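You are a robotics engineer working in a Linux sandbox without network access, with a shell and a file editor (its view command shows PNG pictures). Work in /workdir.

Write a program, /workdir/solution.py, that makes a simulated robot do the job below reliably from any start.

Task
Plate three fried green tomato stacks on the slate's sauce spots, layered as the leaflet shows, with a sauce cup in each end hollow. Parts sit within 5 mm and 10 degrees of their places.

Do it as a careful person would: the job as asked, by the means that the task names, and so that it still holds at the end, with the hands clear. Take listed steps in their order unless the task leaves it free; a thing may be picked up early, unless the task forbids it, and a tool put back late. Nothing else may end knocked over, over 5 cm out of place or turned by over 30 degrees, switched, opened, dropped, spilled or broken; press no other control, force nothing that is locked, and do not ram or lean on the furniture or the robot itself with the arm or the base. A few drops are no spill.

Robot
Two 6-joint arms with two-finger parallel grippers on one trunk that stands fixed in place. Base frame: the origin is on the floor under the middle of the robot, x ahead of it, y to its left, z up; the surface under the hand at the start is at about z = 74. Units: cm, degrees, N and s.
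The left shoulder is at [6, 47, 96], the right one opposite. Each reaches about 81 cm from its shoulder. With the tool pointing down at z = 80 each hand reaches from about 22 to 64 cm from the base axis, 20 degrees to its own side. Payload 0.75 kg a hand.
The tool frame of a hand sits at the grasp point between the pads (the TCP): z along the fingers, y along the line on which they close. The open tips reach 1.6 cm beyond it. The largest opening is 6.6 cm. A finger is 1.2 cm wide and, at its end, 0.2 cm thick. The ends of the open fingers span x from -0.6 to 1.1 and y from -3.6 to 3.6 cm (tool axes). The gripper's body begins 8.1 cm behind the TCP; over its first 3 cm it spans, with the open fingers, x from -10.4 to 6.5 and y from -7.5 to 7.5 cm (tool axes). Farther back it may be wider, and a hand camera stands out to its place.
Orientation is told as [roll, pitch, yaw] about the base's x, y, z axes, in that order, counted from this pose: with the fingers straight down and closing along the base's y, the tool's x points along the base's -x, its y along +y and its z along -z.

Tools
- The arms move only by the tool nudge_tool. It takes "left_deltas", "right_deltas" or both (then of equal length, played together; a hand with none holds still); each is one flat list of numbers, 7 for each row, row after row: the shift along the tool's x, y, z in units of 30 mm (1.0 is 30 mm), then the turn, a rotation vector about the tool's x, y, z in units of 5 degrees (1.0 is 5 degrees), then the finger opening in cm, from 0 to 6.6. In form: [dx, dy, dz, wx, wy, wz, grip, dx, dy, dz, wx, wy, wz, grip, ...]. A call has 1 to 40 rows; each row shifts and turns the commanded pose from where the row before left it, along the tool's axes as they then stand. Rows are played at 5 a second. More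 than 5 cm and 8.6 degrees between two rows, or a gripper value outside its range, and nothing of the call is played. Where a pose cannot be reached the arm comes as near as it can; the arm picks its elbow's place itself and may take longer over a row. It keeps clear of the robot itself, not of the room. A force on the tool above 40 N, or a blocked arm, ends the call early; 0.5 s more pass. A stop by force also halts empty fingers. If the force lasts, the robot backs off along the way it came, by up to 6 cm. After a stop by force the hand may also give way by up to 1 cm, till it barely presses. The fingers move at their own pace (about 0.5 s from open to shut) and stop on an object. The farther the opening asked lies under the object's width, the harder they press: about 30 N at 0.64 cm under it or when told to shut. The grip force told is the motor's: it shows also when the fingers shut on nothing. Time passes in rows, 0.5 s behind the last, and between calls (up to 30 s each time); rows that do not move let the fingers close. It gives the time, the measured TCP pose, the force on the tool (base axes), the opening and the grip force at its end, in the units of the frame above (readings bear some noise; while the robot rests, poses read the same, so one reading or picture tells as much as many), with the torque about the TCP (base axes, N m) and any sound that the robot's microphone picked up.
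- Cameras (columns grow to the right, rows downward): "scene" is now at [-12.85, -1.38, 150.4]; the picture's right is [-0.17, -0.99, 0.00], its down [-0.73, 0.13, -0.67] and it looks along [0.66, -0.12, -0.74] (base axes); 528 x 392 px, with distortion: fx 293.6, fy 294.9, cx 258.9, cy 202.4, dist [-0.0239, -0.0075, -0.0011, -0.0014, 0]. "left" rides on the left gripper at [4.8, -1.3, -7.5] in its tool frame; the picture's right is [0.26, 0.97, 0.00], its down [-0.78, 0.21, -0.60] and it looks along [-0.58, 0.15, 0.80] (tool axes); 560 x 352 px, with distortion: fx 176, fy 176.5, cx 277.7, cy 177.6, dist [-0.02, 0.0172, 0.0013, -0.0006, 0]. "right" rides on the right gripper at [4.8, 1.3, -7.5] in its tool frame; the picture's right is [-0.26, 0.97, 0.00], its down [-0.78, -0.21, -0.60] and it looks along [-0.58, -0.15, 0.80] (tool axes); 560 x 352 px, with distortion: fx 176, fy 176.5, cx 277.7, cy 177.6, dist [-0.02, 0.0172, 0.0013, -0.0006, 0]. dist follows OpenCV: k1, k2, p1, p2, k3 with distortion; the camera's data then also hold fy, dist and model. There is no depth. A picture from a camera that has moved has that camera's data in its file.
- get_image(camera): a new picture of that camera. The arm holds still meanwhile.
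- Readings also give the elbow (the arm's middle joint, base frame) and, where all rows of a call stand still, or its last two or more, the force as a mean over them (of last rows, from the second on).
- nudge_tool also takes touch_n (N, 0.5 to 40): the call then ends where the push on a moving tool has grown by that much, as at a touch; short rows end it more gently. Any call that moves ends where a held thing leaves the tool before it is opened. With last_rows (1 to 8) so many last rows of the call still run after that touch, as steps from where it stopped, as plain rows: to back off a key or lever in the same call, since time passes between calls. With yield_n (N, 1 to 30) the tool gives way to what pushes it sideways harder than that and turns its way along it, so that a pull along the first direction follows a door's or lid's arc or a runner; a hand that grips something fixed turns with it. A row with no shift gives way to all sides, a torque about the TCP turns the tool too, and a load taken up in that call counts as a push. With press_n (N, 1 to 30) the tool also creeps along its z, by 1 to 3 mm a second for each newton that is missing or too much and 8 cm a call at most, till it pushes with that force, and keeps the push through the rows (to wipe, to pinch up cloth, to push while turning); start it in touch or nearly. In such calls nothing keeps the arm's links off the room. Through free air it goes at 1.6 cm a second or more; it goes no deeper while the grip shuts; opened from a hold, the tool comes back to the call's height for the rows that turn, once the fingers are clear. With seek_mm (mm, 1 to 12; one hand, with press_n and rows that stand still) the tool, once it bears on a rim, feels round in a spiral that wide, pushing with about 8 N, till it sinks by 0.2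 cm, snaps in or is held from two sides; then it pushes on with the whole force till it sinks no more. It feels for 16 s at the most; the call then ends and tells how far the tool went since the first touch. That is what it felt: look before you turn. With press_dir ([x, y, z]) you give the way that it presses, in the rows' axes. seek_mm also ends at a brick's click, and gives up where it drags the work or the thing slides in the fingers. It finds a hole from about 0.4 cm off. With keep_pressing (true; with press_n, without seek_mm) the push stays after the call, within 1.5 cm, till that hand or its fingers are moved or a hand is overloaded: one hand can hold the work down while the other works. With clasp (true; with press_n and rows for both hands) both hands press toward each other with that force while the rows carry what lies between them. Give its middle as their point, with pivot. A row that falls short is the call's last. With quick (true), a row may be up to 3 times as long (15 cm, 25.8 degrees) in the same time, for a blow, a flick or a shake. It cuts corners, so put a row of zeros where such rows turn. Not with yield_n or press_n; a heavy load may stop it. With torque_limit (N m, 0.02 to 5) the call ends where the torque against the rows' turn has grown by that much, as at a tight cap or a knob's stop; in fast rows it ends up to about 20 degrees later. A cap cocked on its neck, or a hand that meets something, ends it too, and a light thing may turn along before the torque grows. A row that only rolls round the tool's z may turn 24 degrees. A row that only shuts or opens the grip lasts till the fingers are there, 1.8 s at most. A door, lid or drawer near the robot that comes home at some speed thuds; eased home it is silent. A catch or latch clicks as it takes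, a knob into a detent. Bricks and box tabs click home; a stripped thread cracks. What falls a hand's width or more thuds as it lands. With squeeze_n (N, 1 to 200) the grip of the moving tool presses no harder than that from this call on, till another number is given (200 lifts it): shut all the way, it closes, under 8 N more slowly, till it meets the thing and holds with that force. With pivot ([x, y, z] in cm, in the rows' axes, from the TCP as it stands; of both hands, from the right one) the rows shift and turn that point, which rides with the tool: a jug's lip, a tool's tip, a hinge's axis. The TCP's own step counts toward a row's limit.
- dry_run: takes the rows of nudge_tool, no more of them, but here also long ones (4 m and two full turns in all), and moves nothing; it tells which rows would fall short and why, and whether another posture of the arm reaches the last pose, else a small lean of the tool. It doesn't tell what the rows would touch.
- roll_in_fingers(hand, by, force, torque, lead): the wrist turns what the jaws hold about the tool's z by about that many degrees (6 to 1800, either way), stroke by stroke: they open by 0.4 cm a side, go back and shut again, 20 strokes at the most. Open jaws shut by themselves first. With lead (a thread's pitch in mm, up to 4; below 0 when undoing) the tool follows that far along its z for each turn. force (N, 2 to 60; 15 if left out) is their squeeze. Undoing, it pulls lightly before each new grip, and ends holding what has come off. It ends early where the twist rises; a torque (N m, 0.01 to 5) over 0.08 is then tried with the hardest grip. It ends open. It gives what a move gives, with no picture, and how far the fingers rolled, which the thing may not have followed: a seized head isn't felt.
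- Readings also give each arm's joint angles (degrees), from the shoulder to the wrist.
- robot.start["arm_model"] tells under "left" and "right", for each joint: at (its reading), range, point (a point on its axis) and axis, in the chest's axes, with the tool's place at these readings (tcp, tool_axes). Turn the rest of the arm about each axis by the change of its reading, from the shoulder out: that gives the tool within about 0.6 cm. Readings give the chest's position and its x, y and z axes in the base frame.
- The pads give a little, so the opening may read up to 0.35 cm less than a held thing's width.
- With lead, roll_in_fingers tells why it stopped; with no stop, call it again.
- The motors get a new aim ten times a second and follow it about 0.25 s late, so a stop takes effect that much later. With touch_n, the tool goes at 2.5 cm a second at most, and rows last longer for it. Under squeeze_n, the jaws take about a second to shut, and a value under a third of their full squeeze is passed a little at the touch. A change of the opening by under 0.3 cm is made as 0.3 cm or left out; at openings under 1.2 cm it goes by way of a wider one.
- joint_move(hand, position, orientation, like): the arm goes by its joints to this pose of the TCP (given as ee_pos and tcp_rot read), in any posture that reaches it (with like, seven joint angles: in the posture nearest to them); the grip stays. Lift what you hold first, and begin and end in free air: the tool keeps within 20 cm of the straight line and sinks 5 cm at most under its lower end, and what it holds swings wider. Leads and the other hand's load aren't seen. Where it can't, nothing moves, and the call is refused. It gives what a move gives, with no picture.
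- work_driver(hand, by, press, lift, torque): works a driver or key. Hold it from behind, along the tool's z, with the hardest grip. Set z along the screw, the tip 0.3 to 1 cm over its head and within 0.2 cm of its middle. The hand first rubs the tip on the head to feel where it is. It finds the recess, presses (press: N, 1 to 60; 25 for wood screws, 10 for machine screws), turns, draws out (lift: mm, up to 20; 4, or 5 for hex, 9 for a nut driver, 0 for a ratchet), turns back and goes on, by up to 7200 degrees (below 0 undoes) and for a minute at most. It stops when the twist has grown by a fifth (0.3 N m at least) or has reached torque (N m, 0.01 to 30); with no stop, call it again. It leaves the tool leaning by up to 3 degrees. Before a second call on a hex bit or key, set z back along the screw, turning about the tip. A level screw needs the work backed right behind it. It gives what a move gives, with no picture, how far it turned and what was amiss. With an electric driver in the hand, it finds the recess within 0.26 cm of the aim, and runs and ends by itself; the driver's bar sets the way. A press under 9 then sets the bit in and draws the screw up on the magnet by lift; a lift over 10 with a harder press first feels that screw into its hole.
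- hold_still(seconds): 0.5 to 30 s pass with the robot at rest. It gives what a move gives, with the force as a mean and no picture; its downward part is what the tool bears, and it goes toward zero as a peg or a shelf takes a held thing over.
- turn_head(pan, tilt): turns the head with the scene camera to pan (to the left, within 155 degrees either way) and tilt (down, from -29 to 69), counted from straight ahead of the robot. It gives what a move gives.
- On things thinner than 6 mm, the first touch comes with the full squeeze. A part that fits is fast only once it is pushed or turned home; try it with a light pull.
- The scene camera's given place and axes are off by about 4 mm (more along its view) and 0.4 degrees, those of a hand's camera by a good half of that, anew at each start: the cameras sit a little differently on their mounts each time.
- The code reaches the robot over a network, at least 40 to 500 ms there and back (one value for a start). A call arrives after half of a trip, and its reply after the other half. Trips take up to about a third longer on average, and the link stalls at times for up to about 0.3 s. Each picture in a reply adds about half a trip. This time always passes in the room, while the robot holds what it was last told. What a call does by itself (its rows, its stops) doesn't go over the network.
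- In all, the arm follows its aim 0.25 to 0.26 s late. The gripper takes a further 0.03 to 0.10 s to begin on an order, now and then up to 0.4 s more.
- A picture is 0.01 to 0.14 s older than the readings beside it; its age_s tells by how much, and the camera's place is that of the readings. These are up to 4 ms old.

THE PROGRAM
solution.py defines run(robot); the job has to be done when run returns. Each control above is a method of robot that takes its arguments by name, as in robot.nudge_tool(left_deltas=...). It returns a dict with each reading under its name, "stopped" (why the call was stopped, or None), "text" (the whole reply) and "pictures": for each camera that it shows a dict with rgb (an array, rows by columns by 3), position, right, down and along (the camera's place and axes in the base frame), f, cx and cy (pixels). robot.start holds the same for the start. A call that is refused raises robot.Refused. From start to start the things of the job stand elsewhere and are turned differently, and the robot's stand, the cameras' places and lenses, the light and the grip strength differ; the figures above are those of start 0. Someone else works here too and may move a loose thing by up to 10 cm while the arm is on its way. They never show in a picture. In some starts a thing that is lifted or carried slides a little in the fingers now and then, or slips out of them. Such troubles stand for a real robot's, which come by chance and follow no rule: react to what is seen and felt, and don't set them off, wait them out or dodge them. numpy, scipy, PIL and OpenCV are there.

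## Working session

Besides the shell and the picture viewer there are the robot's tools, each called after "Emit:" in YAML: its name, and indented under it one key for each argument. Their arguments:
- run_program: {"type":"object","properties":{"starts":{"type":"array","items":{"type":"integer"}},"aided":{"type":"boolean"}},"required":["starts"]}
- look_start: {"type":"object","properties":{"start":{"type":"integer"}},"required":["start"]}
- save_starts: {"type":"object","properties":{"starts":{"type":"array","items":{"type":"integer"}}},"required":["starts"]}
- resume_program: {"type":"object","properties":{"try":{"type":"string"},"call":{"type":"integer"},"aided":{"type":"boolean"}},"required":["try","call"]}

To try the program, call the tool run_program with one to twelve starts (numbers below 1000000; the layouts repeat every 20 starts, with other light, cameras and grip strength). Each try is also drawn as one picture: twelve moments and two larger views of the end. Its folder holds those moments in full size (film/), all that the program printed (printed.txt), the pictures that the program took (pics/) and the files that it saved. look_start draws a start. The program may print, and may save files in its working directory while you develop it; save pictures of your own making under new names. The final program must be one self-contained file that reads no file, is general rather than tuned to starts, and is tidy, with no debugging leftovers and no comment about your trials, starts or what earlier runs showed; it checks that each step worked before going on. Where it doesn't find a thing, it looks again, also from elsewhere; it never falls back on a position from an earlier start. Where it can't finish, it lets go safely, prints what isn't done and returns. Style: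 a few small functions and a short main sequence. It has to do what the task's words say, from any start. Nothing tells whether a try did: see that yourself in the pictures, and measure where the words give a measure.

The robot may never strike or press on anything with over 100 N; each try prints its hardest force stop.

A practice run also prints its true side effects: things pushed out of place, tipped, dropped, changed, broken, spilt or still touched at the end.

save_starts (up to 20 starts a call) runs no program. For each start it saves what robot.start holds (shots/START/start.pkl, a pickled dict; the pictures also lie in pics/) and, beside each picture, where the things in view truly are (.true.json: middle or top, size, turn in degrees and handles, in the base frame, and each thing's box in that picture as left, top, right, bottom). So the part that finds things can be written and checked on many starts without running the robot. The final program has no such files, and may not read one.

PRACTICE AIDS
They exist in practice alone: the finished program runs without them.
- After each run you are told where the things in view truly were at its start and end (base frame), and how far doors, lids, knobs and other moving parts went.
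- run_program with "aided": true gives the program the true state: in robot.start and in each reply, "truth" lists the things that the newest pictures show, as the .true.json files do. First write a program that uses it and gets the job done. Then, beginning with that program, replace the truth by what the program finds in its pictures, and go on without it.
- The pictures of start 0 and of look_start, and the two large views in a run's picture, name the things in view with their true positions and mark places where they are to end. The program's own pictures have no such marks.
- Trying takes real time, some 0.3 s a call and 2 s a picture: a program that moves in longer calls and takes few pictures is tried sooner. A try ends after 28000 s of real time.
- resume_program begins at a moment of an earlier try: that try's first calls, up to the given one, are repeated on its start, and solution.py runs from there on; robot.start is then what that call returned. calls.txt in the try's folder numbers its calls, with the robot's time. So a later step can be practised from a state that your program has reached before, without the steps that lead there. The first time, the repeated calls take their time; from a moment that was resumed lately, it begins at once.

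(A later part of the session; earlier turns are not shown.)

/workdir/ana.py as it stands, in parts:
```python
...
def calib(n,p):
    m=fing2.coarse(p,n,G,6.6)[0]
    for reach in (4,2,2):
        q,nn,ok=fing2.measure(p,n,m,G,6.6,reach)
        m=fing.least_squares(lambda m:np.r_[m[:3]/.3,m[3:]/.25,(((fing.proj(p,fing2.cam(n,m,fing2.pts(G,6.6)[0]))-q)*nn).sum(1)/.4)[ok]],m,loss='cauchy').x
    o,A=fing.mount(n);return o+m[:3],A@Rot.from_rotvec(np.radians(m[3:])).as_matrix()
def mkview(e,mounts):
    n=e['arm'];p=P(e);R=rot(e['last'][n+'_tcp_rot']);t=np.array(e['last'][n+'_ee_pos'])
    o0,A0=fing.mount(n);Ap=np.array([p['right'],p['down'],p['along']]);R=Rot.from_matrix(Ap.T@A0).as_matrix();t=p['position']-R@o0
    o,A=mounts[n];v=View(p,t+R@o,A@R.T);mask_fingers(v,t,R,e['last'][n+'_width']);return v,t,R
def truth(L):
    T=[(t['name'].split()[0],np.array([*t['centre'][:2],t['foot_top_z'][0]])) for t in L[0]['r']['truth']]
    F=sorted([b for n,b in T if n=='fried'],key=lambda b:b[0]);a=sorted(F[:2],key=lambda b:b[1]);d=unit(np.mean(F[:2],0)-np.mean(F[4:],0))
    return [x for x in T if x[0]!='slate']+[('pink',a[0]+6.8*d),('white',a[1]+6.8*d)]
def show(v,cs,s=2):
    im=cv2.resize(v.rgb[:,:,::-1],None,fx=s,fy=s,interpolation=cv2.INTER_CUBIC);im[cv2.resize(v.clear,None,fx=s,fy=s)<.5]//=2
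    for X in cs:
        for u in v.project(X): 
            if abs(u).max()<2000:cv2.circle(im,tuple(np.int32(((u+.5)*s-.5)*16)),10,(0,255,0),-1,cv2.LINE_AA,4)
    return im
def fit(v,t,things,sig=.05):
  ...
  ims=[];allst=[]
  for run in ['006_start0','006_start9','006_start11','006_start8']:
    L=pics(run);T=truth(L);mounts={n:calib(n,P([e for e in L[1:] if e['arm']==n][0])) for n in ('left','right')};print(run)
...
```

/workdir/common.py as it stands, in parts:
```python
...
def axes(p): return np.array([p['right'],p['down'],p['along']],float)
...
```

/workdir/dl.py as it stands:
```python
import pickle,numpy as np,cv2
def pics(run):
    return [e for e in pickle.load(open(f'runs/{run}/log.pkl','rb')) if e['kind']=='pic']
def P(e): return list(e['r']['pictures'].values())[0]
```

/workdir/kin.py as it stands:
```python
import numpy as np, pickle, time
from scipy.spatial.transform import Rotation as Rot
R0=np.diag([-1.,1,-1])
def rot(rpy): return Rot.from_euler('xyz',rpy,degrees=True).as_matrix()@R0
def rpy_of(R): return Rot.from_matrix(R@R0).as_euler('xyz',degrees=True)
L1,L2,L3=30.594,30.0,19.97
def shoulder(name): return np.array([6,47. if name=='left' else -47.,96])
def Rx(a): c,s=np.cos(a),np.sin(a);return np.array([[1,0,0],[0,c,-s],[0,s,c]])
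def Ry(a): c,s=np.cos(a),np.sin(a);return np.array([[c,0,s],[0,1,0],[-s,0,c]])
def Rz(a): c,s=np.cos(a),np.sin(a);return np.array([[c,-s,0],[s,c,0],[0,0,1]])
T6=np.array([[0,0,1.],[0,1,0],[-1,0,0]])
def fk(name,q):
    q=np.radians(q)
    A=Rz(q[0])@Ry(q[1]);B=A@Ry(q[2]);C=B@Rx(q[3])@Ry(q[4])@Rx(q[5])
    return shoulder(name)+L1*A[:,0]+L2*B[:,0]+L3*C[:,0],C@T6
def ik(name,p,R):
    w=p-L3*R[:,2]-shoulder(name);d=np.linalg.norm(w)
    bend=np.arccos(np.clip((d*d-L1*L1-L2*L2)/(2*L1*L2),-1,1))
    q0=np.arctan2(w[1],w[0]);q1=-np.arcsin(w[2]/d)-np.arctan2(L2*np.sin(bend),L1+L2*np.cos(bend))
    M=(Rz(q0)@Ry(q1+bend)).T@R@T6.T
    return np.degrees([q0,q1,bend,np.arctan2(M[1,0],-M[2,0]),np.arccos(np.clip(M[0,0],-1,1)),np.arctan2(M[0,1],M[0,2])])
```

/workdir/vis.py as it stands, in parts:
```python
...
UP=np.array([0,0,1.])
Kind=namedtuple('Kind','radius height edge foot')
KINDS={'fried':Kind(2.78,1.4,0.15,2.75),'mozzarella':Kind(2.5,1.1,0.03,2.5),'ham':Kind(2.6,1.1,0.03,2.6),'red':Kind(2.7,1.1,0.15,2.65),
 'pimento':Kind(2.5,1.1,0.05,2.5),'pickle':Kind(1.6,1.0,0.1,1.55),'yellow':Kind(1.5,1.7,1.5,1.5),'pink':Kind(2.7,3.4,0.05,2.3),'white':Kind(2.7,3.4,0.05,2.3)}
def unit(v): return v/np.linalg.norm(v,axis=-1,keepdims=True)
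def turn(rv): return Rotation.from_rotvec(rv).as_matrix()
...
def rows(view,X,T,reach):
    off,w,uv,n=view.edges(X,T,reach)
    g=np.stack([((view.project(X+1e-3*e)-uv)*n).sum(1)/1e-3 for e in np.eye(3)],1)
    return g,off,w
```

View /workdir/v/z.png

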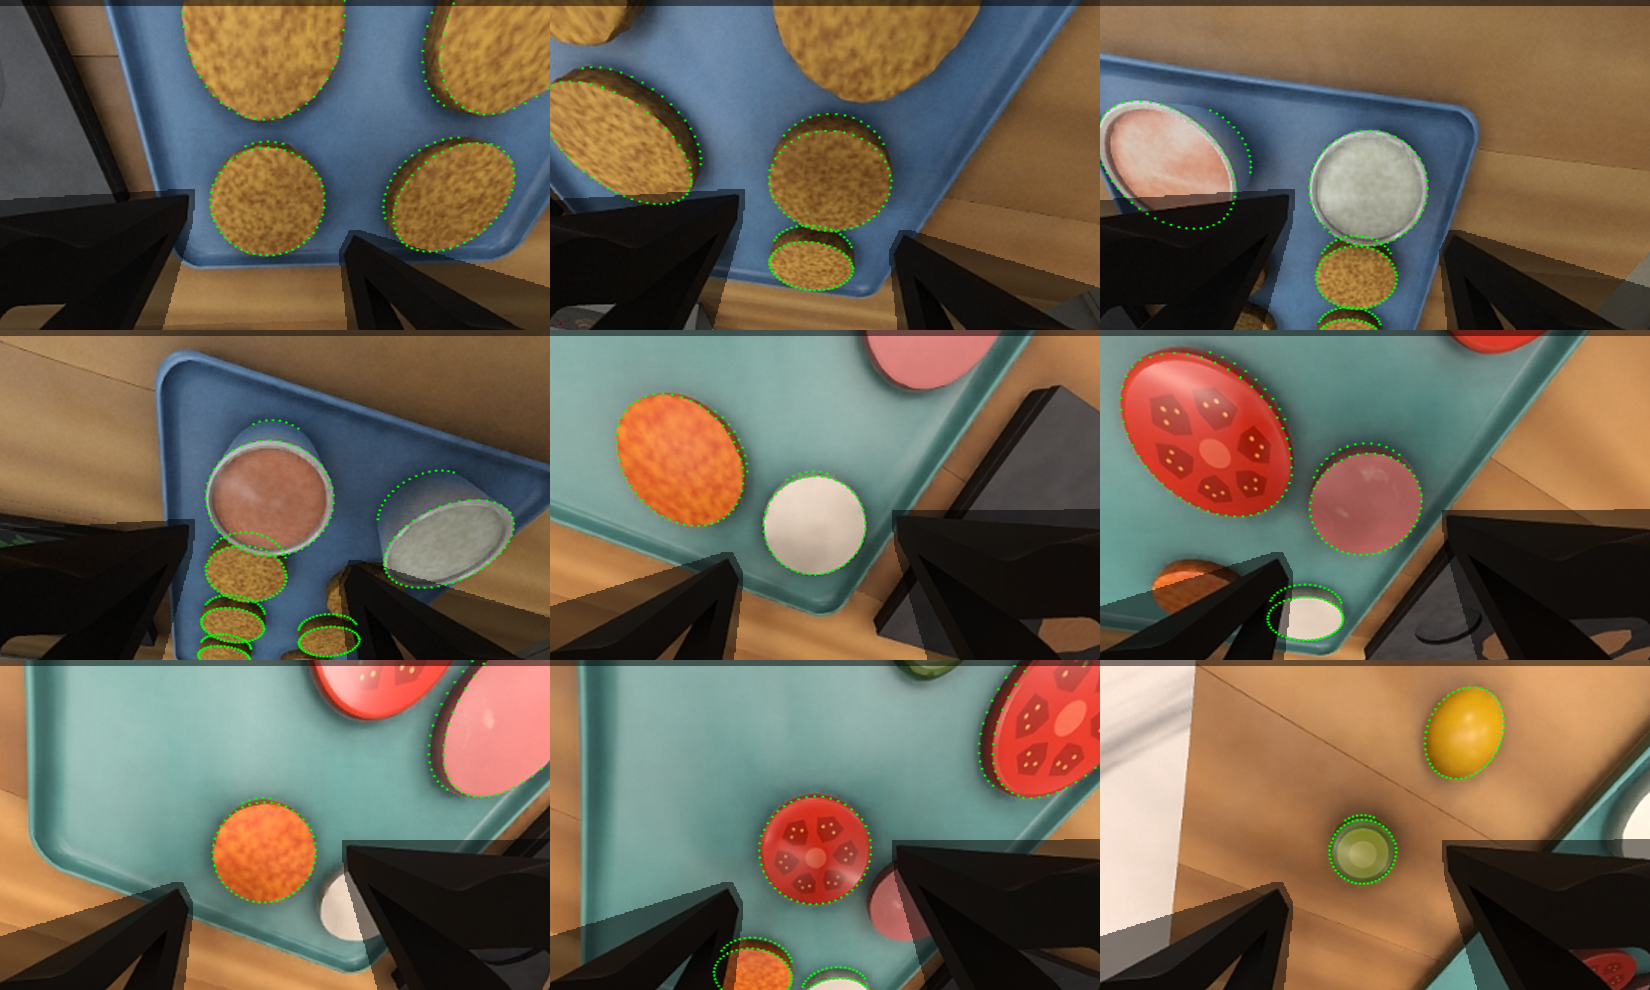

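```bash
cd /workdir; cat > shp.py <<'EOF'
from ana import *
import vis
names=list(KINDS)
def run_all():
  Hs=np.zeros((4*len(names),)*2);bs=np.zeros(len(Hs));spread={}
  for run in ['006_start0','006_start9','006_start11','006_start8']:
    L=pics(run);T=truth(L);T=[(n,np.r_[b[:2],74.37 if b[2]>74.2 else 74]) for n,b in T];mounts={n:calib(n,P([e for e in L[1:] if e['arm']==n][0])) for n in ('left','right')}
    for i,e in enumerate(L[1:]):
        if e['tag'].split()[0] in('hollow','spot') or 'grip' in e['tag']:continue
        v,t,R=mkview(e,mounts);r=fit(v,t,T)
        if r is None or len(r[4])<3:continue
        N=len(r[3]);M=6+3*N;H=np.zeros((M+len(Hs),)*2);b=np.zeros(len(H))
        for j,(n,X,part,g,off,w,c) in enumerate(r[3]):
            J=np.zeros((len(X),len(H)));J[:,:3]=-g;J[:,3:6]=-np.cross(X-t,g);J[:,6+3*j:9+3*j]=g
            o=unit((X-c)*[1,1,0]);k=M+4*names.index('pink' if n=='white' else n);J[np.arange(len(X)),k+part]=(g*o).sum(1);J[:,k+3]=g[:,2]*(part<2)
            H+=J.T@(J*w[:,None]);b+=J.T@(w*off);s=slice(6+3*j,9+3*j);W=np.diag(1/np.array([.04,.04,.01] if n not in('pink','white') else [1,1,.01])**2);H[s,s]+=W;b[s]+=W@(r[4][j][1]-c)
            for p in range(3): spread.setdefault((n,p),[]).append(np.c_[off,w][part==p])
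        S=H[M:,:M]@np.linalg.inv(H[:M,:M]);Hs+=H[M:,M:]-S@H[:M,M:];bs+=b[M:]-S@b[:M]
  Hs+=np.diag(np.tile([10,10,10,3000],len(names)));Hs[4*7+3,4*7+3]-=2990
  d=np.linalg.solve(Hs,bs).reshape(-1,4);sd=np.sqrt(np.diag(np.linalg.inv(Hs))).reshape(-1,4)
  np.set_printoptions(precision=3)
  for n,x,s in zip(names,d,sd):
    sp=[np.vstack(spread[n,p]) for p in range(3)]
    print(n,KINDS[n],x,s,[f'{np.sqrt((a[:,0]**2*a[:,1]).sum()/(a[:,1].sum()+1e-9)):.2f}/{a[:,1].sum()/(1e-9+(a[:,1]>0).sum()):.2f}' for a in sp])
  return d
for it in range(2):
  d=run_all()
  for n,x in zip(names,d):
    if n=='white':x=d[7]
    k=KINDS[n];KINDS[n]=k._replace(radius=round(float(k.radius+x[0]),3),foot=round(float(k.foot+x[2]),3),height=round(float(k.height+x[3]),3),edge=round(float(max(0,k.edge+(x[0]-x[1])/.3*.7)) if n!='yellow' else float(k.edge+x[0]),3))
print(KINDS)
EOF
time python3 shp.py
```

```text
fried Kind(radius=2.78, height=1.4, edge=0.15, foot=2.75) [-0.006  0.052 -0.021 -0.036] [0.005 0.005 0.008 0.015] ['0.29/0.85', '0.46/0.70', '0.70/0.50']
mozzarella Kind(radius=2.5, height=1.1, edge=0.03, foot=2.5) [-0.032 -0.016 -0.028 -0.002] [0.008 0.008 0.013 0.014] ['0.19/0.93', '0.24/0.90', '0.56/0.54']
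ham Kind(radius=2.6, height=1.1, edge=0.03, foot=2.6) [-0.037 -0.021 -0.096 -0.001] [0.008 0.008 0.012 0.016] ['0.22/0.91', '0.21/0.92', '0.99/0.34']
red Kind(radius=2.7, height=1.1, edge=0.15, foot=2.65) [-0.024  0.035 -0.044  0.014] [0.006 0.006 0.011 0.016] ['0.22/0.91', '0.47/0.69', '0.74/0.47']
pimento Kind(radius=2.5, height=1.1, edge=0.05, foot=2.5) [-0.042  0.012 -0.134 -0.019] [0.009 0.01  0.016 0.014] ['0.26/0.88', '0.36/0.79', '1.04/0.31']
pickle Kind(radius=1.6, height=1.0, edge=0.1, foot=1.55) [-0.049 -0.019 -0.051 -0.005] [0.013 0.014 0.018 0.016] ['0.49/0.65', '0.37/0.78', '0.45/0.70']
yellow Kind(radius=1.5, height=1.7, edge=1.5, foot=1.5) [-0.036  0.    -0.039  0.029] [0.011 0.316 0.01  0.015] ['0.38/0.78', '0.00/0.00', '0.43/0.73']
pink Kind(radius=2.7, height=3.4, edge=0.05, foot=2.3) [ 0.101  0.119  0.075 -0.002] [0.02  0.02  0.052 0.087] ['0.17/0.95', '0.29/0.84', '0.46/0.50']
white Kind(radius=2.7, height=3.4, edge=0.05, foot=2.3) [0. 0. 0. 0.] [0.316 0.316 0.316 0.018] ['0.15/0.95', '0.21/0.92', '0.85/0.20']
fried Kind(radius=2.774, height=1.364, edge=0.015, foot=2.729) [-0.016  0.015 -0.019 -0.039] [0.005 0.005 0.008 0.014] ['0.27/0.86', '0.38/0.77', '0.51/0.65']
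mozzarella Kind(radius=2.468, height=1.098, edge=0.0, foot=2.472) [-0.006  0.001 -0.02   0.003] [0.008 0.008 0.013 0.014] ['0.16/0.95', '0.21/0.92', '0.52/0.57']
ham Kind(radius=2.563, height=1.099, edge=0.0, foot=2.504) [-0.003  0.002 -0.02   0.003] [0.008 0.008 0.01  0.016] ['0.16/0.95', '0.19/0.93', '0.39/0.76']
red Kind(radius=2.676, height=1.114, edge=0.014, foot=2.606) [-0.015  0.011 -0.02  -0.005] [0.006 0.006 0.011 0.016] ['0.15/0.95', '0.31/0.84', '0.45/0.71']
pimento Kind(radius=2.458, height=1.081, edge=0.0, foot=2.366) [-0.008  0.027 -0.023 -0.014] [0.009 0.009 0.013 0.014] ['0.18/0.94', '0.34/0.81', '0.32/0.83']
pickle Kind(radius=1.551, height=0.995, edge=0.031, foot=1.499) [-0.017  0.001 -0.013 -0.008] [0.012 0.013 0.017 0.016] ['0.40/0.75', '0.35/0.80', '0.34/0.81']
yellow Kind(radius=1.464, height=1.729, edge=1.464, foot=1.461) [-0.015  0.    -0.016  0.016] [0.01  0.316 0.009 0.015] ['0.26/0.88', '0.00/0.00', '0.36/0.79']
pink Kind(radius=2.801, height=3.398, edge=0.008, foot=2.375) [ 0.017  0.026  0.039 -0.112] [0.018 0.018 0.047 0.077] ['0.16/0.95', '0.19/0.93', '0.19/0.67']
white Kind(radius=2.801, height=3.398, edge=0.008, foot=2.375) [0. 0. 0. 0.] [0.316 0.316 0.316 0.018] ['0.12/0.97', '0.14/0.96', '0.36/0.38']
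{'fried': Kind(radius=2.758, height=1.325, edge=0.0, foot=2.71), 'mozzarella': Kind(radius=2.462, height=1.101, edge=0.0, foot=2.452), 'ham': Kind(radius=2.56, height=1.102, edge=0.0, foot=2.484), 'red': Kind(radius=2.661, height=1.109, edge=0.0, foot=2.586), 'pimento': Kind(radius=2.45, height=1.067, edge=0.0, foot=2.343), 'pickle': Kind(radius=1.534, height=0.987, edge=0.0, foot=1.486), 'yellow': Kind(radius=1.449, height=1.745, edge=1.449, foot=1.445), 'pink': Kind(radius=2.818, height=3.286, edge=0.0, foot=2.414), 'white': Kind(radius=2.818, height=3.286, edge=0.0, foot=2.414)}
real	0m53.373s
user	0m47.853s
sys	0m6.068s
```

```bash
cd /workdir; python3 - <<'EOF'
s=open('vis.py').read()
a=s.index('KINDS={');b=s.index('def unit')
s=s[:a]+"""KINDS={'fried':Kind(2.77,1.36,0,2.71),'mozzarella':Kind(2.46,1.1,0,2.45),'ham':Kind(2.56,1.1,0,2.48),'red':Kind(2.67,1.1,0,2.59),
 'pimento':Kind(2.46,1.08,0,2.35),'pickle':Kind(1.54,1.0,0,1.49),'yellow':Kind(1.45,1.74,1.45,1.45),'pink':Kind(2.82,3.3,0,2.42),'white':Kind(2.82,3.3,0,2.42)}
"""+s[b:]
open('vis.py','w').write(s)
EOF
cat > sl.py <<'EOF'
from ana import *
from scipy.optimize import least_squares
ERR={('006_start0','left'):[.5,-1,-1.1],('006_start0','right'):[-.5,1.2,-.3],('006_start9','left'):[-.8,1.6,1],('006_start9','right'):[-2.9,.6,2.6],('006_start11','left'):[-1.4,0,3.6],('006_start11','right'):[-1,1.2,-.7],('006_start8','left'):[-1,2.4,2.6],('006_start8','right'):[-.3,-2.2,7.1]}
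NF=12
# params: top z, half len, half wid, hollow u, hollow r, spot spacing, spot z, foot inset, r0, fourier
S0=np.r_[75.4,22,6.8,18,2.6,9.6,75.45,0,3.8,np.zeros(2*NF)]
def model(S,M,c,eye):
    X=[];T=[];tag=[];e=M.T@(eye-c)
    for ax,half,oth in ((0,S[1],S[2]),(1,S[2],S[1])):
        for sg in (1,-1):
            t=np.linspace(-1,1,(50 if ax==0 else 12)+1)[1:-1]*half
            p=np.zeros((len(t),3));p[:,ax]=t;p[:,1-ax]=sg*oth;p[:,2]=S[0]
            if e[1-ax]*sg>(22 if ax else 6.8)+2:
                X.append(p.copy());T.append(np.tile(np.eye(3)[ax],(len(t),1)));tag+=[4]*len(t);p[:,2]=74;p[:,1-ax]=sg*(oth-S[7]);tag+=[1]*len(t)
            else:tag+=[0]*len(t)
            X.append(p);T.append(np.tile(np.eye(3)[ax],(len(t),1)))
    a=np.linspace(0,2*np.pi,72,endpoint=False);o=np.c_[np.cos(a),np.sin(a),0*a];tt=np.cross(UP,o)
    for sg in (1,-1):X.append(o[::2]*S[4]+[sg*S[3],0,S[0]]);T.append(tt[::2]);tag+=[2]*36
    k=np.arange(1,NF+1)[:,None];r=S[8]+S[9:9+NF]@np.cos(k*a)+S[9+NF:]@np.sin(k*a);P_=o*r[:,None]
    for sg in (1,0,-1):X.append(P_+[sg*S[5],0,S[6]]);T.append(np.roll(P_,-1,0)-np.roll(P_,1,0));tag+=[3]*72
    return np.vstack(X)@M.T+c,unit(np.vstack(T))@M.T,np.array(tag)
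def slate(L):
    t=[t for t in L[0]['r']['truth'] if 'slate' in t['name']][0];return Rz(np.radians(t['yaw'])),np.r_[t['centre'][:2],0]
def views():
  for run in ['006_start0','006_start9','006_start11','006_start8']:
    L=pics(run);M,c=slate(L);mounts={n:calib(n,P([e for e in L[1:] if e['arm']==n][0])) for n in ('left','right')}
    for i,e in enumerate(L[1:]):
        if not(e['tag'].split()[0] in('hollow','spot') or 'grip' in e['tag']):continue
        v,t,R=mkview(e,mounts);Q=turn(np.radians(R@ERR[run,e['arm']]));v.origin=t+Q@(v.origin-t);v.axes=v.axes@Q.T
        yield run,i,e,v,t,R,M,c,Q
def fitv(v,t,M,c,S,reaches):
    for reach in reaches:
        X,T,tag=model(S,M,c,v.origin);g,off,w=rows(v,X,T,reach);w=w/(1+(off/(reach*.35))**2)*(np.linalg.norm(X-t,axis=1)<28)*np.where(tag==2,.3,1)*np.where(tag==4,.2,1)
        J=np.c_[-g,-np.cross(X-t,g)];H=J.T@(J*w[:,None])+np.diag([1,1,1,300,300,300]);d=np.linalg.solve(H,J.T@(w*off));Q=turn(d[3:])
        v.origin=t+d[:3]+Q@(v.origin-t);v.axes=v.axes@Q.T;t=t+d[:3]
    return t,(X,tag,g,off,w,J)
if __name__=='__main__':
  V=list(views());S=S0.copy();ts=[x[4].copy() for x in V];A0=[x[3].axes@x[8] for x in V]
  for it,reaches in enumerate([(12,10,8,6,4),(5,4,3),(3,3),(2,2),(2,2)]):
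    Hs=np.eye(len(S))*10;bs=np.zeros(len(S));Hs[1,1]=Hs[2,2]=1e3
    for j,(run,i,e,v,t,R,M,c,Q) in enumerate(V):
        ts[j],(X,tag,g,off,w,J)=fitv(v,ts[j],M,c,S,reaches)
        X0=model(S,M,c,v.origin)[0]
        if len(X0)!=len(X):continue
        D=np.stack([((model(S+1e-3*q,M,c,v.origin)[0]-X0)*g).sum(1)/1e-3 for q in np.eye(len(S))],1)
        H=J.T@(J*w[:,None])+np.diag([20,20,40,0,0,0]);B=D.T@(J*w[:,None]);K=B@np.linalg.inv(H)
        Hs+=D.T@(D*w[:,None])-K@B.T;bs+=D.T@(w*off)-K@(J.T@(w*off)+np.r_[np.array([20,20,40])*(t-ts[j]),0,0,0])
    S=S+np.linalg.solve(Hs,bs);np.set_printoptions(precision=3);print(S[:9])
  print(S[9:9+NF],S[9+NF:],np.sqrt(np.diag(np.linalg.inv(Hs)))[:9]);pickle.dump(S,open('S.pkl','wb'))
  np.set_printoptions(precision=1);ims=[];last=None
  for j,(run,i,e,v,t,R,M,c,Q) in enumerate(V):
      rv=np.degrees(Rot.from_matrix(v.axes.T@A0[j]).as_rotvec())
      if j%2 and 'grip' not in e['tag']:print(run[4:],e['arm'][0],e['tag'],(ts[j]-t)*10,R.T@rv,ERR[run,e['arm']])
      if run=='006_start9' and i in (8,10,13,27,28,30):ims.append(show(v,[model(S,M,c,v.origin)[0]],1.5)[:330])
  cv2.imwrite('v/z.png',np.vstack([np.hstack(ims[k:k+2]) for k in (0,2,4)]))
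EOF
time python3 sl.py
```

```text
[75.585 21.95   6.787 17.742  2.594  9.47  75.652  0.     3.699]
[75.625 21.903  6.771 17.703  2.589  9.452 75.692  0.     3.69 ]
[75.651 21.87   6.761 17.677  2.584  9.439 75.718  0.     3.684]
[75.67  21.847  6.754 17.658  2.582  9.429 75.735  0.     3.681]
[75.683 21.83   6.749 17.645  2.579  9.422 75.747  0.     3.678]
[ 0.013  0.    -0.     0.142  0.001  0.001  0.    -0.001  0.002 -0.071 -0.001 -0.   ] [-0.001  0.001 -0.001 -0.    -0.    -0.     0.     0.    -0.     0.001  0.001 -0.   ] [0.031 0.025 0.009 0.021 0.006 0.011 0.029 0.316 0.005]
start0 l hollow 0 3 [-1.1 -3.7  0.5] [ 0.1 -1.3 -1.3] [0.5, -1, -1.1]
start0 l spot 0 3 [-1.3 -3.3 -0.3] [ 0.1 -1.3 -1.2] [0.5, -1, -1.1]
start0 l spot 15 3 [-1.1 -2.8  0.6] [-0.  -1.3 -1.3] [0.5, -1, -1.1]
start0 r hollow 10 3 [ 2.4 -1.8 -0.4] [ 0.5  1.4 -0.5] [-0.5, 1.2, -0.3]
start0 r spot 0 3 [ 2.8 -3.   0. ] [ 1.   1.4 -0.2] [-0.5, 1.2, -0.3]
start9 l hollow 0 8 [ 0.7  1.2 -0.3] [-0.8  1.3  0.6] [-0.8, 1.6, 1]
start9 l spot 0 8 [ 1.5  2.1 -0.1] [-0.8  1.4  0.4] [-0.8, 1.6, 1]
start9 l spot 15 8 [ 2.   2.2 -1.1] [-0.9  1.3  0.6] [-0.8, 1.6, 1]
start9 r hollow 10 8 [ 2.7 -2.9  1.4] [-2.9  1.4  2.3] [-2.9, 0.6, 2.6]
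start9 r spot 4 8 [ 1.7 -4.4  3.4] [-3.4  1.3  1.2] [-2.9, 0.6, 2.6]
start11 l hollow 0 3 [ 1.2 -2.  -1. ] [-2.6 -0.4  2.9] [-1.4, 0, 3.6]
start11 l spot 0 3 [ 1.7 -1.5 -1.5] [-2.7 -0.4  2.5] [-1.4, 0, 3.6]
start11 l spot 15 3 [ 1.  -2.2 -2. ] [-2.4 -0.4  3.2] [-1.4, 0, 3.6]
start11 r hollow 10 3 [ 1.8 -0.9  0. ] [ 0.2  1.5 -1. ] [-1, 1.2, -0.7]
start11 r spot 0 3 [ 1.2 -2.5  0.9] [ 0.1  1.3 -1.1] [-1, 1.2, -0.7]
start8 l hollow 0 8 [ 2.1  2.3 -1.3] [-2.9  2.3  1.6] [-1, 2.4, 2.6]
start8 l spot 0 8 [ 2.8  3.6 -2.2] [-2.9  2.5  1.2] [-1, 2.4, 2.6]
start8 l spot 15 8 [ 2.9  3.8 -5.3] [-2.4  2.4  2. ] [-1, 2.4, 2.6]
start8 r hollow 10 8 [0.5 3.7 1.9] [-0.9 -2.   7.1] [-0.3, -2.2, 7.1]
start8 r spot 6 8 [-0.5  3.3  1.5] [-1.  -2.   6.7] [-0.3, -2.2, 7.1]
real	0m6.194s
user	0m5.749s
sys	0m0.586s
```

View /workdir/v/z.png

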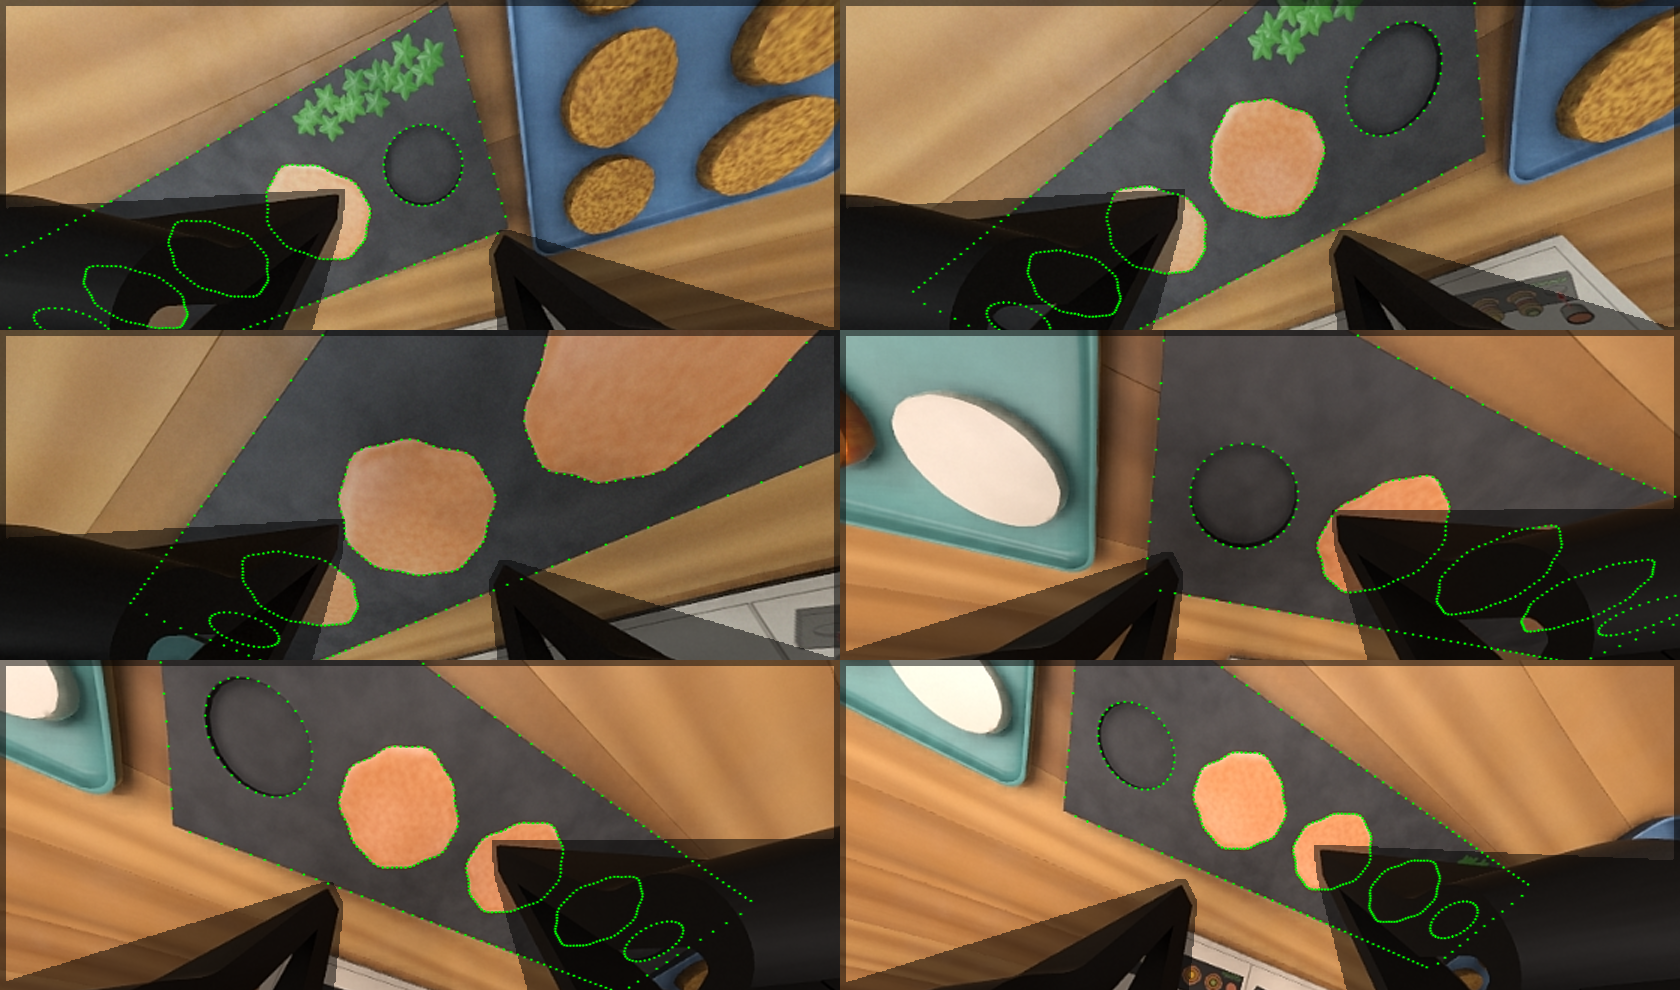

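```bash
cd /workdir; cat > a2.py <<'EOF'
from kin import *
np.set_printoptions(precision=2,suppress=True,linewidth=200)
for run in ['005_start0','005_start5']:
  L=[e for e in pickle.load(open(f'runs/{run}/log.pkl','rb')) if e['kind']=='move' and e['arm']=='left']
  Q=np.array([ik('left',np.array(e['r']['left_ee_pos']),rot(e['r']['left_tcp_rot'])) for e in L]);C=np.array([ik('left',e['p'],e['R']) for e in L])
  dQ=np.diff(Q,axis=0);dC=np.diff(C,axis=0)
  print('still: sd of change',np.array([dQ[abs(dC[:,j])<.01,j].std() for j in range(6)]))
  if run[-1]=='0':
    for k in range(76,92):print(L[k]['tag'],Q[k]-C[k],L[k]['r']['left_ee_pos'],L[k]['r']['left_contact_force'],L[k]['r']['time_s'])
for run in ['006_start0','006_start9','006_start11','006_start8']:
  LL=pickle.load(open(f'runs/{run}/log.pkl','rb'))
  for arm in ('left','right'):
    L=[e for e in LL if e['kind']=='move' and e['arm']==arm]
    Q=np.array([ik(arm,np.array(e['r'][arm+'_ee_pos']),rot(e['r'][arm+'_tcp_rot'])) for e in L]);C=np.array([ik(arm,e['p'],e['R']) for e in L])
    dC=np.diff(C,axis=0);E=(Q-C)[1:]
    print(run[4:],arm,'pos',np.array([np.median(E[dC[:,j]>1.5,j]) for j in range(6)]),np.array([np.std(E[dC[:,j]>1.5,j]) for j in range(6)]),'neg',np.array([np.median(E[dC[:,j]<-3.5,j]) for j in range(6)]))
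EOF
python3 a2.py
```

```text
still: sd of change [0.03 0.05 0.13 0.11 0.21 0.11]
j5 [-0.    0.98  0.4   0.17 -0.38 -0.24] [41.9, 8.19, 86.89] [0.0, -0.4, 0.3] 63.3
j5 [ 0.01  0.92  0.53 -0.13 -0.45 -0.15] [41.82, 8.15, 86.88] [0.6, -1.1, 0.0] 64.2
j5 [ 0.01  1.02  0.41  0.18 -0.33 -0.54] [41.89, 8.22, 86.85] [3.9, -3.7, 1.2] 65.0
j5 [ 0.02  0.96  0.7   0.09 -0.46 -0.2 ] [41.82, 8.27, 86.76] [4.2, -4.2, 1.2] 65.8
j5 [ 0.01  0.95  0.74  0.11 -0.49 -0.22] [41.81, 8.27, 86.75] [2.8, -2.3, 0.6] 66.6
j5 [ 0.02  0.94  0.77  0.01 -0.51  0.12] [41.79, 8.26, 86.74] [2.5, -1.6, 1.1] 67.3
j5 [ 0.03  0.92  0.8   0.01 -0.53  0.53] [41.79, 8.27, 86.74] [1.0, -1.5, -0.2] 68.1
j5 [ 0.01  0.92  0.84 -0.01 -0.55  0.31] [41.77, 8.26, 86.73] [0.5, -1.6, 0.5] 68.9
j5 [0.04 0.97 0.59 0.08 0.14 0.42] [41.72, 8.39, 86.81] [-5.4, 6.4, -2.5] 69.6
j5 [0.03 1.   0.46 0.06 0.15 0.41] [41.75, 8.34, 86.85] [-0.7, -0.3, 0.6] 70.4
j5 [-0.    0.99  0.49  0.04  0.12  0.19] [41.72, 8.32, 86.84] [-3.7, 3.5, 0.2] 71.2
j5 [ 0.01  0.92  0.6  -0.06 -0.02  0.43] [41.71, 8.3, 86.85] [-3.0, 3.1, 0.8] 71.9
j5 [ 0.03  0.94  0.72 -0.07 -0.46  0.14] [41.78, 8.24, 86.77] [3.2, -4.1, 1.2] 72.7
j5 [ 0.01  0.96  0.68  0.1  -0.23  0.19] [41.77, 8.32, 86.77] [-2.8, 2.5, -0.8] 73.5
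j5 [ 0.02  0.95  0.68  0.04 -0.23 -0.38] [41.76, 8.31, 86.78] [-4.5, 3.4, -0.9] 74.3
jm [ 0.19  0.34  0.9  -0.16  0.65 -0.13] [47.69, 0.58, 86.98] [-8.0, 7.8, 0.4] 75.3
still: sd of change [0.04 0.05 0.17 0.1  0.19 0.12]
start0 left pos [ 0.08 -1.05 -0.62 -0.99  0.6  -0.06] [0.19 0.6  0.42 0.35 0.28 0.3 ] neg [ 0.2   0.93  0.43 -0.02  1.44  0.89]
start0 right pos [-0.4  -0.54 -0.49 -0.03  0.23 -0.61] [0.11 0.25 0.26 0.16 0.22 0.19] neg [0.04 1.64 0.49 0.48 1.04 0.05]
start9 left pos [-0.15 -0.77 -0.52 -1.05  0.28  0.25] [0.09 0.36 0.23 0.38 0.18 0.36] neg [ 0.28  1.21  0.63 -0.03  1.17  1.18]
start9 right pos [-0.33 -0.76 -0.73 -0.07  0.37 -0.3 ] [0.09 0.24 0.27 0.14 0.19 0.36] neg [-0.01  1.53  0.21  0.49  1.2   0.03]
start11 left pos [ 0.38 -0.81 -0.44 -1.68  0.3   0.11] [0.22 0.31 0.27 0.42 0.21 0.51] neg [ 0.13  1.32  0.66 -0.22  1.12  1.57]
start11 right pos [-0.11 -0.96 -0.46  0.04  0.18 -0.23] [0.08 0.27 0.28 0.15 0.25 0.16] neg [0.21 1.43 0.52 0.36 1.11 0.13]
start8 left pos [-0.71 -0.43 -0.79   nan  0.47 -0.47] [0.1  0.59 0.39  nan 0.16 0.04] neg [0.26 1.25 0.18  nan 1.18 0.14]
start8 right pos [-0.28 -0.51 -0.67 -0.06  0.76 -0.49] [0.03 0.32 0.5  0.09 0.35 0.13] neg [-0.01  1.99 -0.1   0.5   1.31 -0.08]
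numpy/_core/fromnumeric.py:3860: RuntimeWarning: Mean of empty slice.
  return _methods._mean(a, axis=axis, dtype=dtype,
numpy/_core/_methods.py:144: RuntimeWarning: invalid value encountered in scalar divide
  ret = ret.dtype.type(ret / rcount)
numpy/_core/_methods.py:222: RuntimeWarning: Degrees of freedom <= 0 for slice
  ret = _var(a, axis=axis, dtype=dtype, out=out, ddof=ddof,
numpy/_core/_methods.py:180: RuntimeWarning: invalid value encountered in divide
  arrmean = um.true_divide(arrmean, div, out=arrmean,
numpy/_core/_methods.py:214: RuntimeWarning: invalid value encountered in scalar divide
  ret = ret.dtype.type(ret / rcount)
```

```bash
cd /workdir && ls && wc -l *.py && cat kin.py exp_base.py
```

```text
S.pkl
a1.py
a2.py
ana.py
common.py
dl.py
e1.py
e2.py
exp_base.py
fing.pkl
fing.py
fing2.py
fing3.py
fing4.py
kin.py
pics
rect.py
runs
sheet.py
shots
shp.py
sl.py
solution.py
st.pkl
start0
v
vis.py
   13 a1.py
   16 a2.py
   64 ana.py
   16 common.py
    4 dl.py
   13 e1.py
   32 e2.py
   31 exp_base.py
   24 fing.py
   43 fing2.py
   11 fing3.py
   44 fing4.py
   21 kin.py
   14 rect.py
   11 sheet.py
   31 shp.py
   55 sl.py
   84 solution.py
   91 vis.py
  618 total
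import numpy as np, pickle, time
from scipy.spatial.transform import Rotation as Rot
R0=np.diag([-1.,1,-1])
def rot(rpy): return Rot.from_euler('xyz',rpy,degrees=True).as_matrix()@R0
def rpy_of(R): return Rot.from_matrix(R@R0).as_euler('xyz',degrees=True)
L1,L2,L3=30.594,30.0,19.97
def shoulder(name): return np.array([6,47. if name=='left' else -47.,96])
def Rx(a): c,s=np.cos(a),np.sin(a);return np.array([[1,0,0],[0,c,-s],[0,s,c]])
def Ry(a): c,s=np.cos(a),np.sin(a);return np.array([[c,0,s],[0,1,0],[-s,0,c]])
def Rz(a): c,s=np.cos(a),np.sin(a);return np.array([[c,-s,0],[s,c,0],[0,0,1]])
T6=np.array([[0,0,1.],[0,1,0],[-1,0,0]])
def fk(name,q):
    q=np.radians(q)
    A=Rz(q[0])@Ry(q[1]);B=A@Ry(q[2]);C=B@Rx(q[3])@Ry(q[4])@Rx(q[5])
    return shoulder(name)+L1*A[:,0]+L2*B[:,0]+L3*C[:,0],C@T6
def ik(name,p,R):
    w=p-L3*R[:,2]-shoulder(name);d=np.linalg.norm(w)
    bend=np.arccos(np.clip((d*d-L1*L1-L2*L2)/(2*L1*L2),-1,1))
    q0=np.arctan2(w[1],w[0]);q1=-np.arcsin(w[2]/d)-np.arctan2(L2*np.sin(bend),L1+L2*np.cos(bend))
    M=(Rz(q0)@Ry(q1+bend)).T@R@T6.T
    return np.degrees([q0,q1,bend,np.arctan2(M[1,0],-M[2,0]),np.arccos(np.clip(M[0,0],-1,1)),np.arctan2(M[0,1],M[0,2])])
LOG=[]
class Arm:
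    def __init__(s,robot,name):
        s.robot=robot;s.name=name;s.r=robot.start
        s.p=np.array(s.r[name+'_ee_pos']);s.R=rot([0,0,0]);s.g=6.6
    def pose(s): return np.array(s.r[s.name+'_ee_pos']),rot(s.r[s.name+'_tcp_rot'])
    def go(s,p,R,g=None,step=3.0,tag='',hold=0,**kw):
        p=np.array(p,float)
        if np.ndim(R)==1:R=rot(R)
        if g is not None:s.g=g
        rv=Rot.from_matrix(s.R.T@R).as_rotvec()
        n=int(max(1,np.ceil(np.linalg.norm(p-s.p)/step),np.ceil(np.degrees(np.linalg.norm(rv))/8)))
        rows=[];Rc=s.R
        for i in range(n):
            rows+=list(Rc.T@(p-s.p)/n/3)+list(np.degrees(rv)/n/5)+[s.g]
            Rc=Rc@Rot.from_rotvec(rv/n).as_matrix()
        rows+=[0,0,0,0,0,0,s.g]*hold
        s.r=s.robot.nudge_tool(**{s.name+'_deltas':[float(v) for v in rows]},**kw)
        s.p=p;s.R=R
        LOG.append(dict(kind='move',tag=tag,arm=s.name,p=p,R=R,r=s.r))
        if s.r['stopped']:print('STOP',s.r['stopped'])
        return s.r
    def joint(s,p,rpy,tag=''):
        s.r=s.robot.joint_move(hand=s.name,position=[float(v) for v in p],orientation=[float(v) for v in rpy])
        s.p=np.array(p,float);s.R=rot(rpy)
        LOG.append(dict(kind='move',tag=tag,arm=s.name,p=s.p,R=s.R,r=s.r))
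    def look(s,cam=None,tag=''):
        r=s.robot.get_image(camera=cam or s.name)
        LOG.append(dict(kind='pic',tag=tag,arm=s.name,p=s.p,R=s.R,r=r,last=s.r))
        return r
def save(): pickle.dump(LOG,open('log.pkl','wb'))
```

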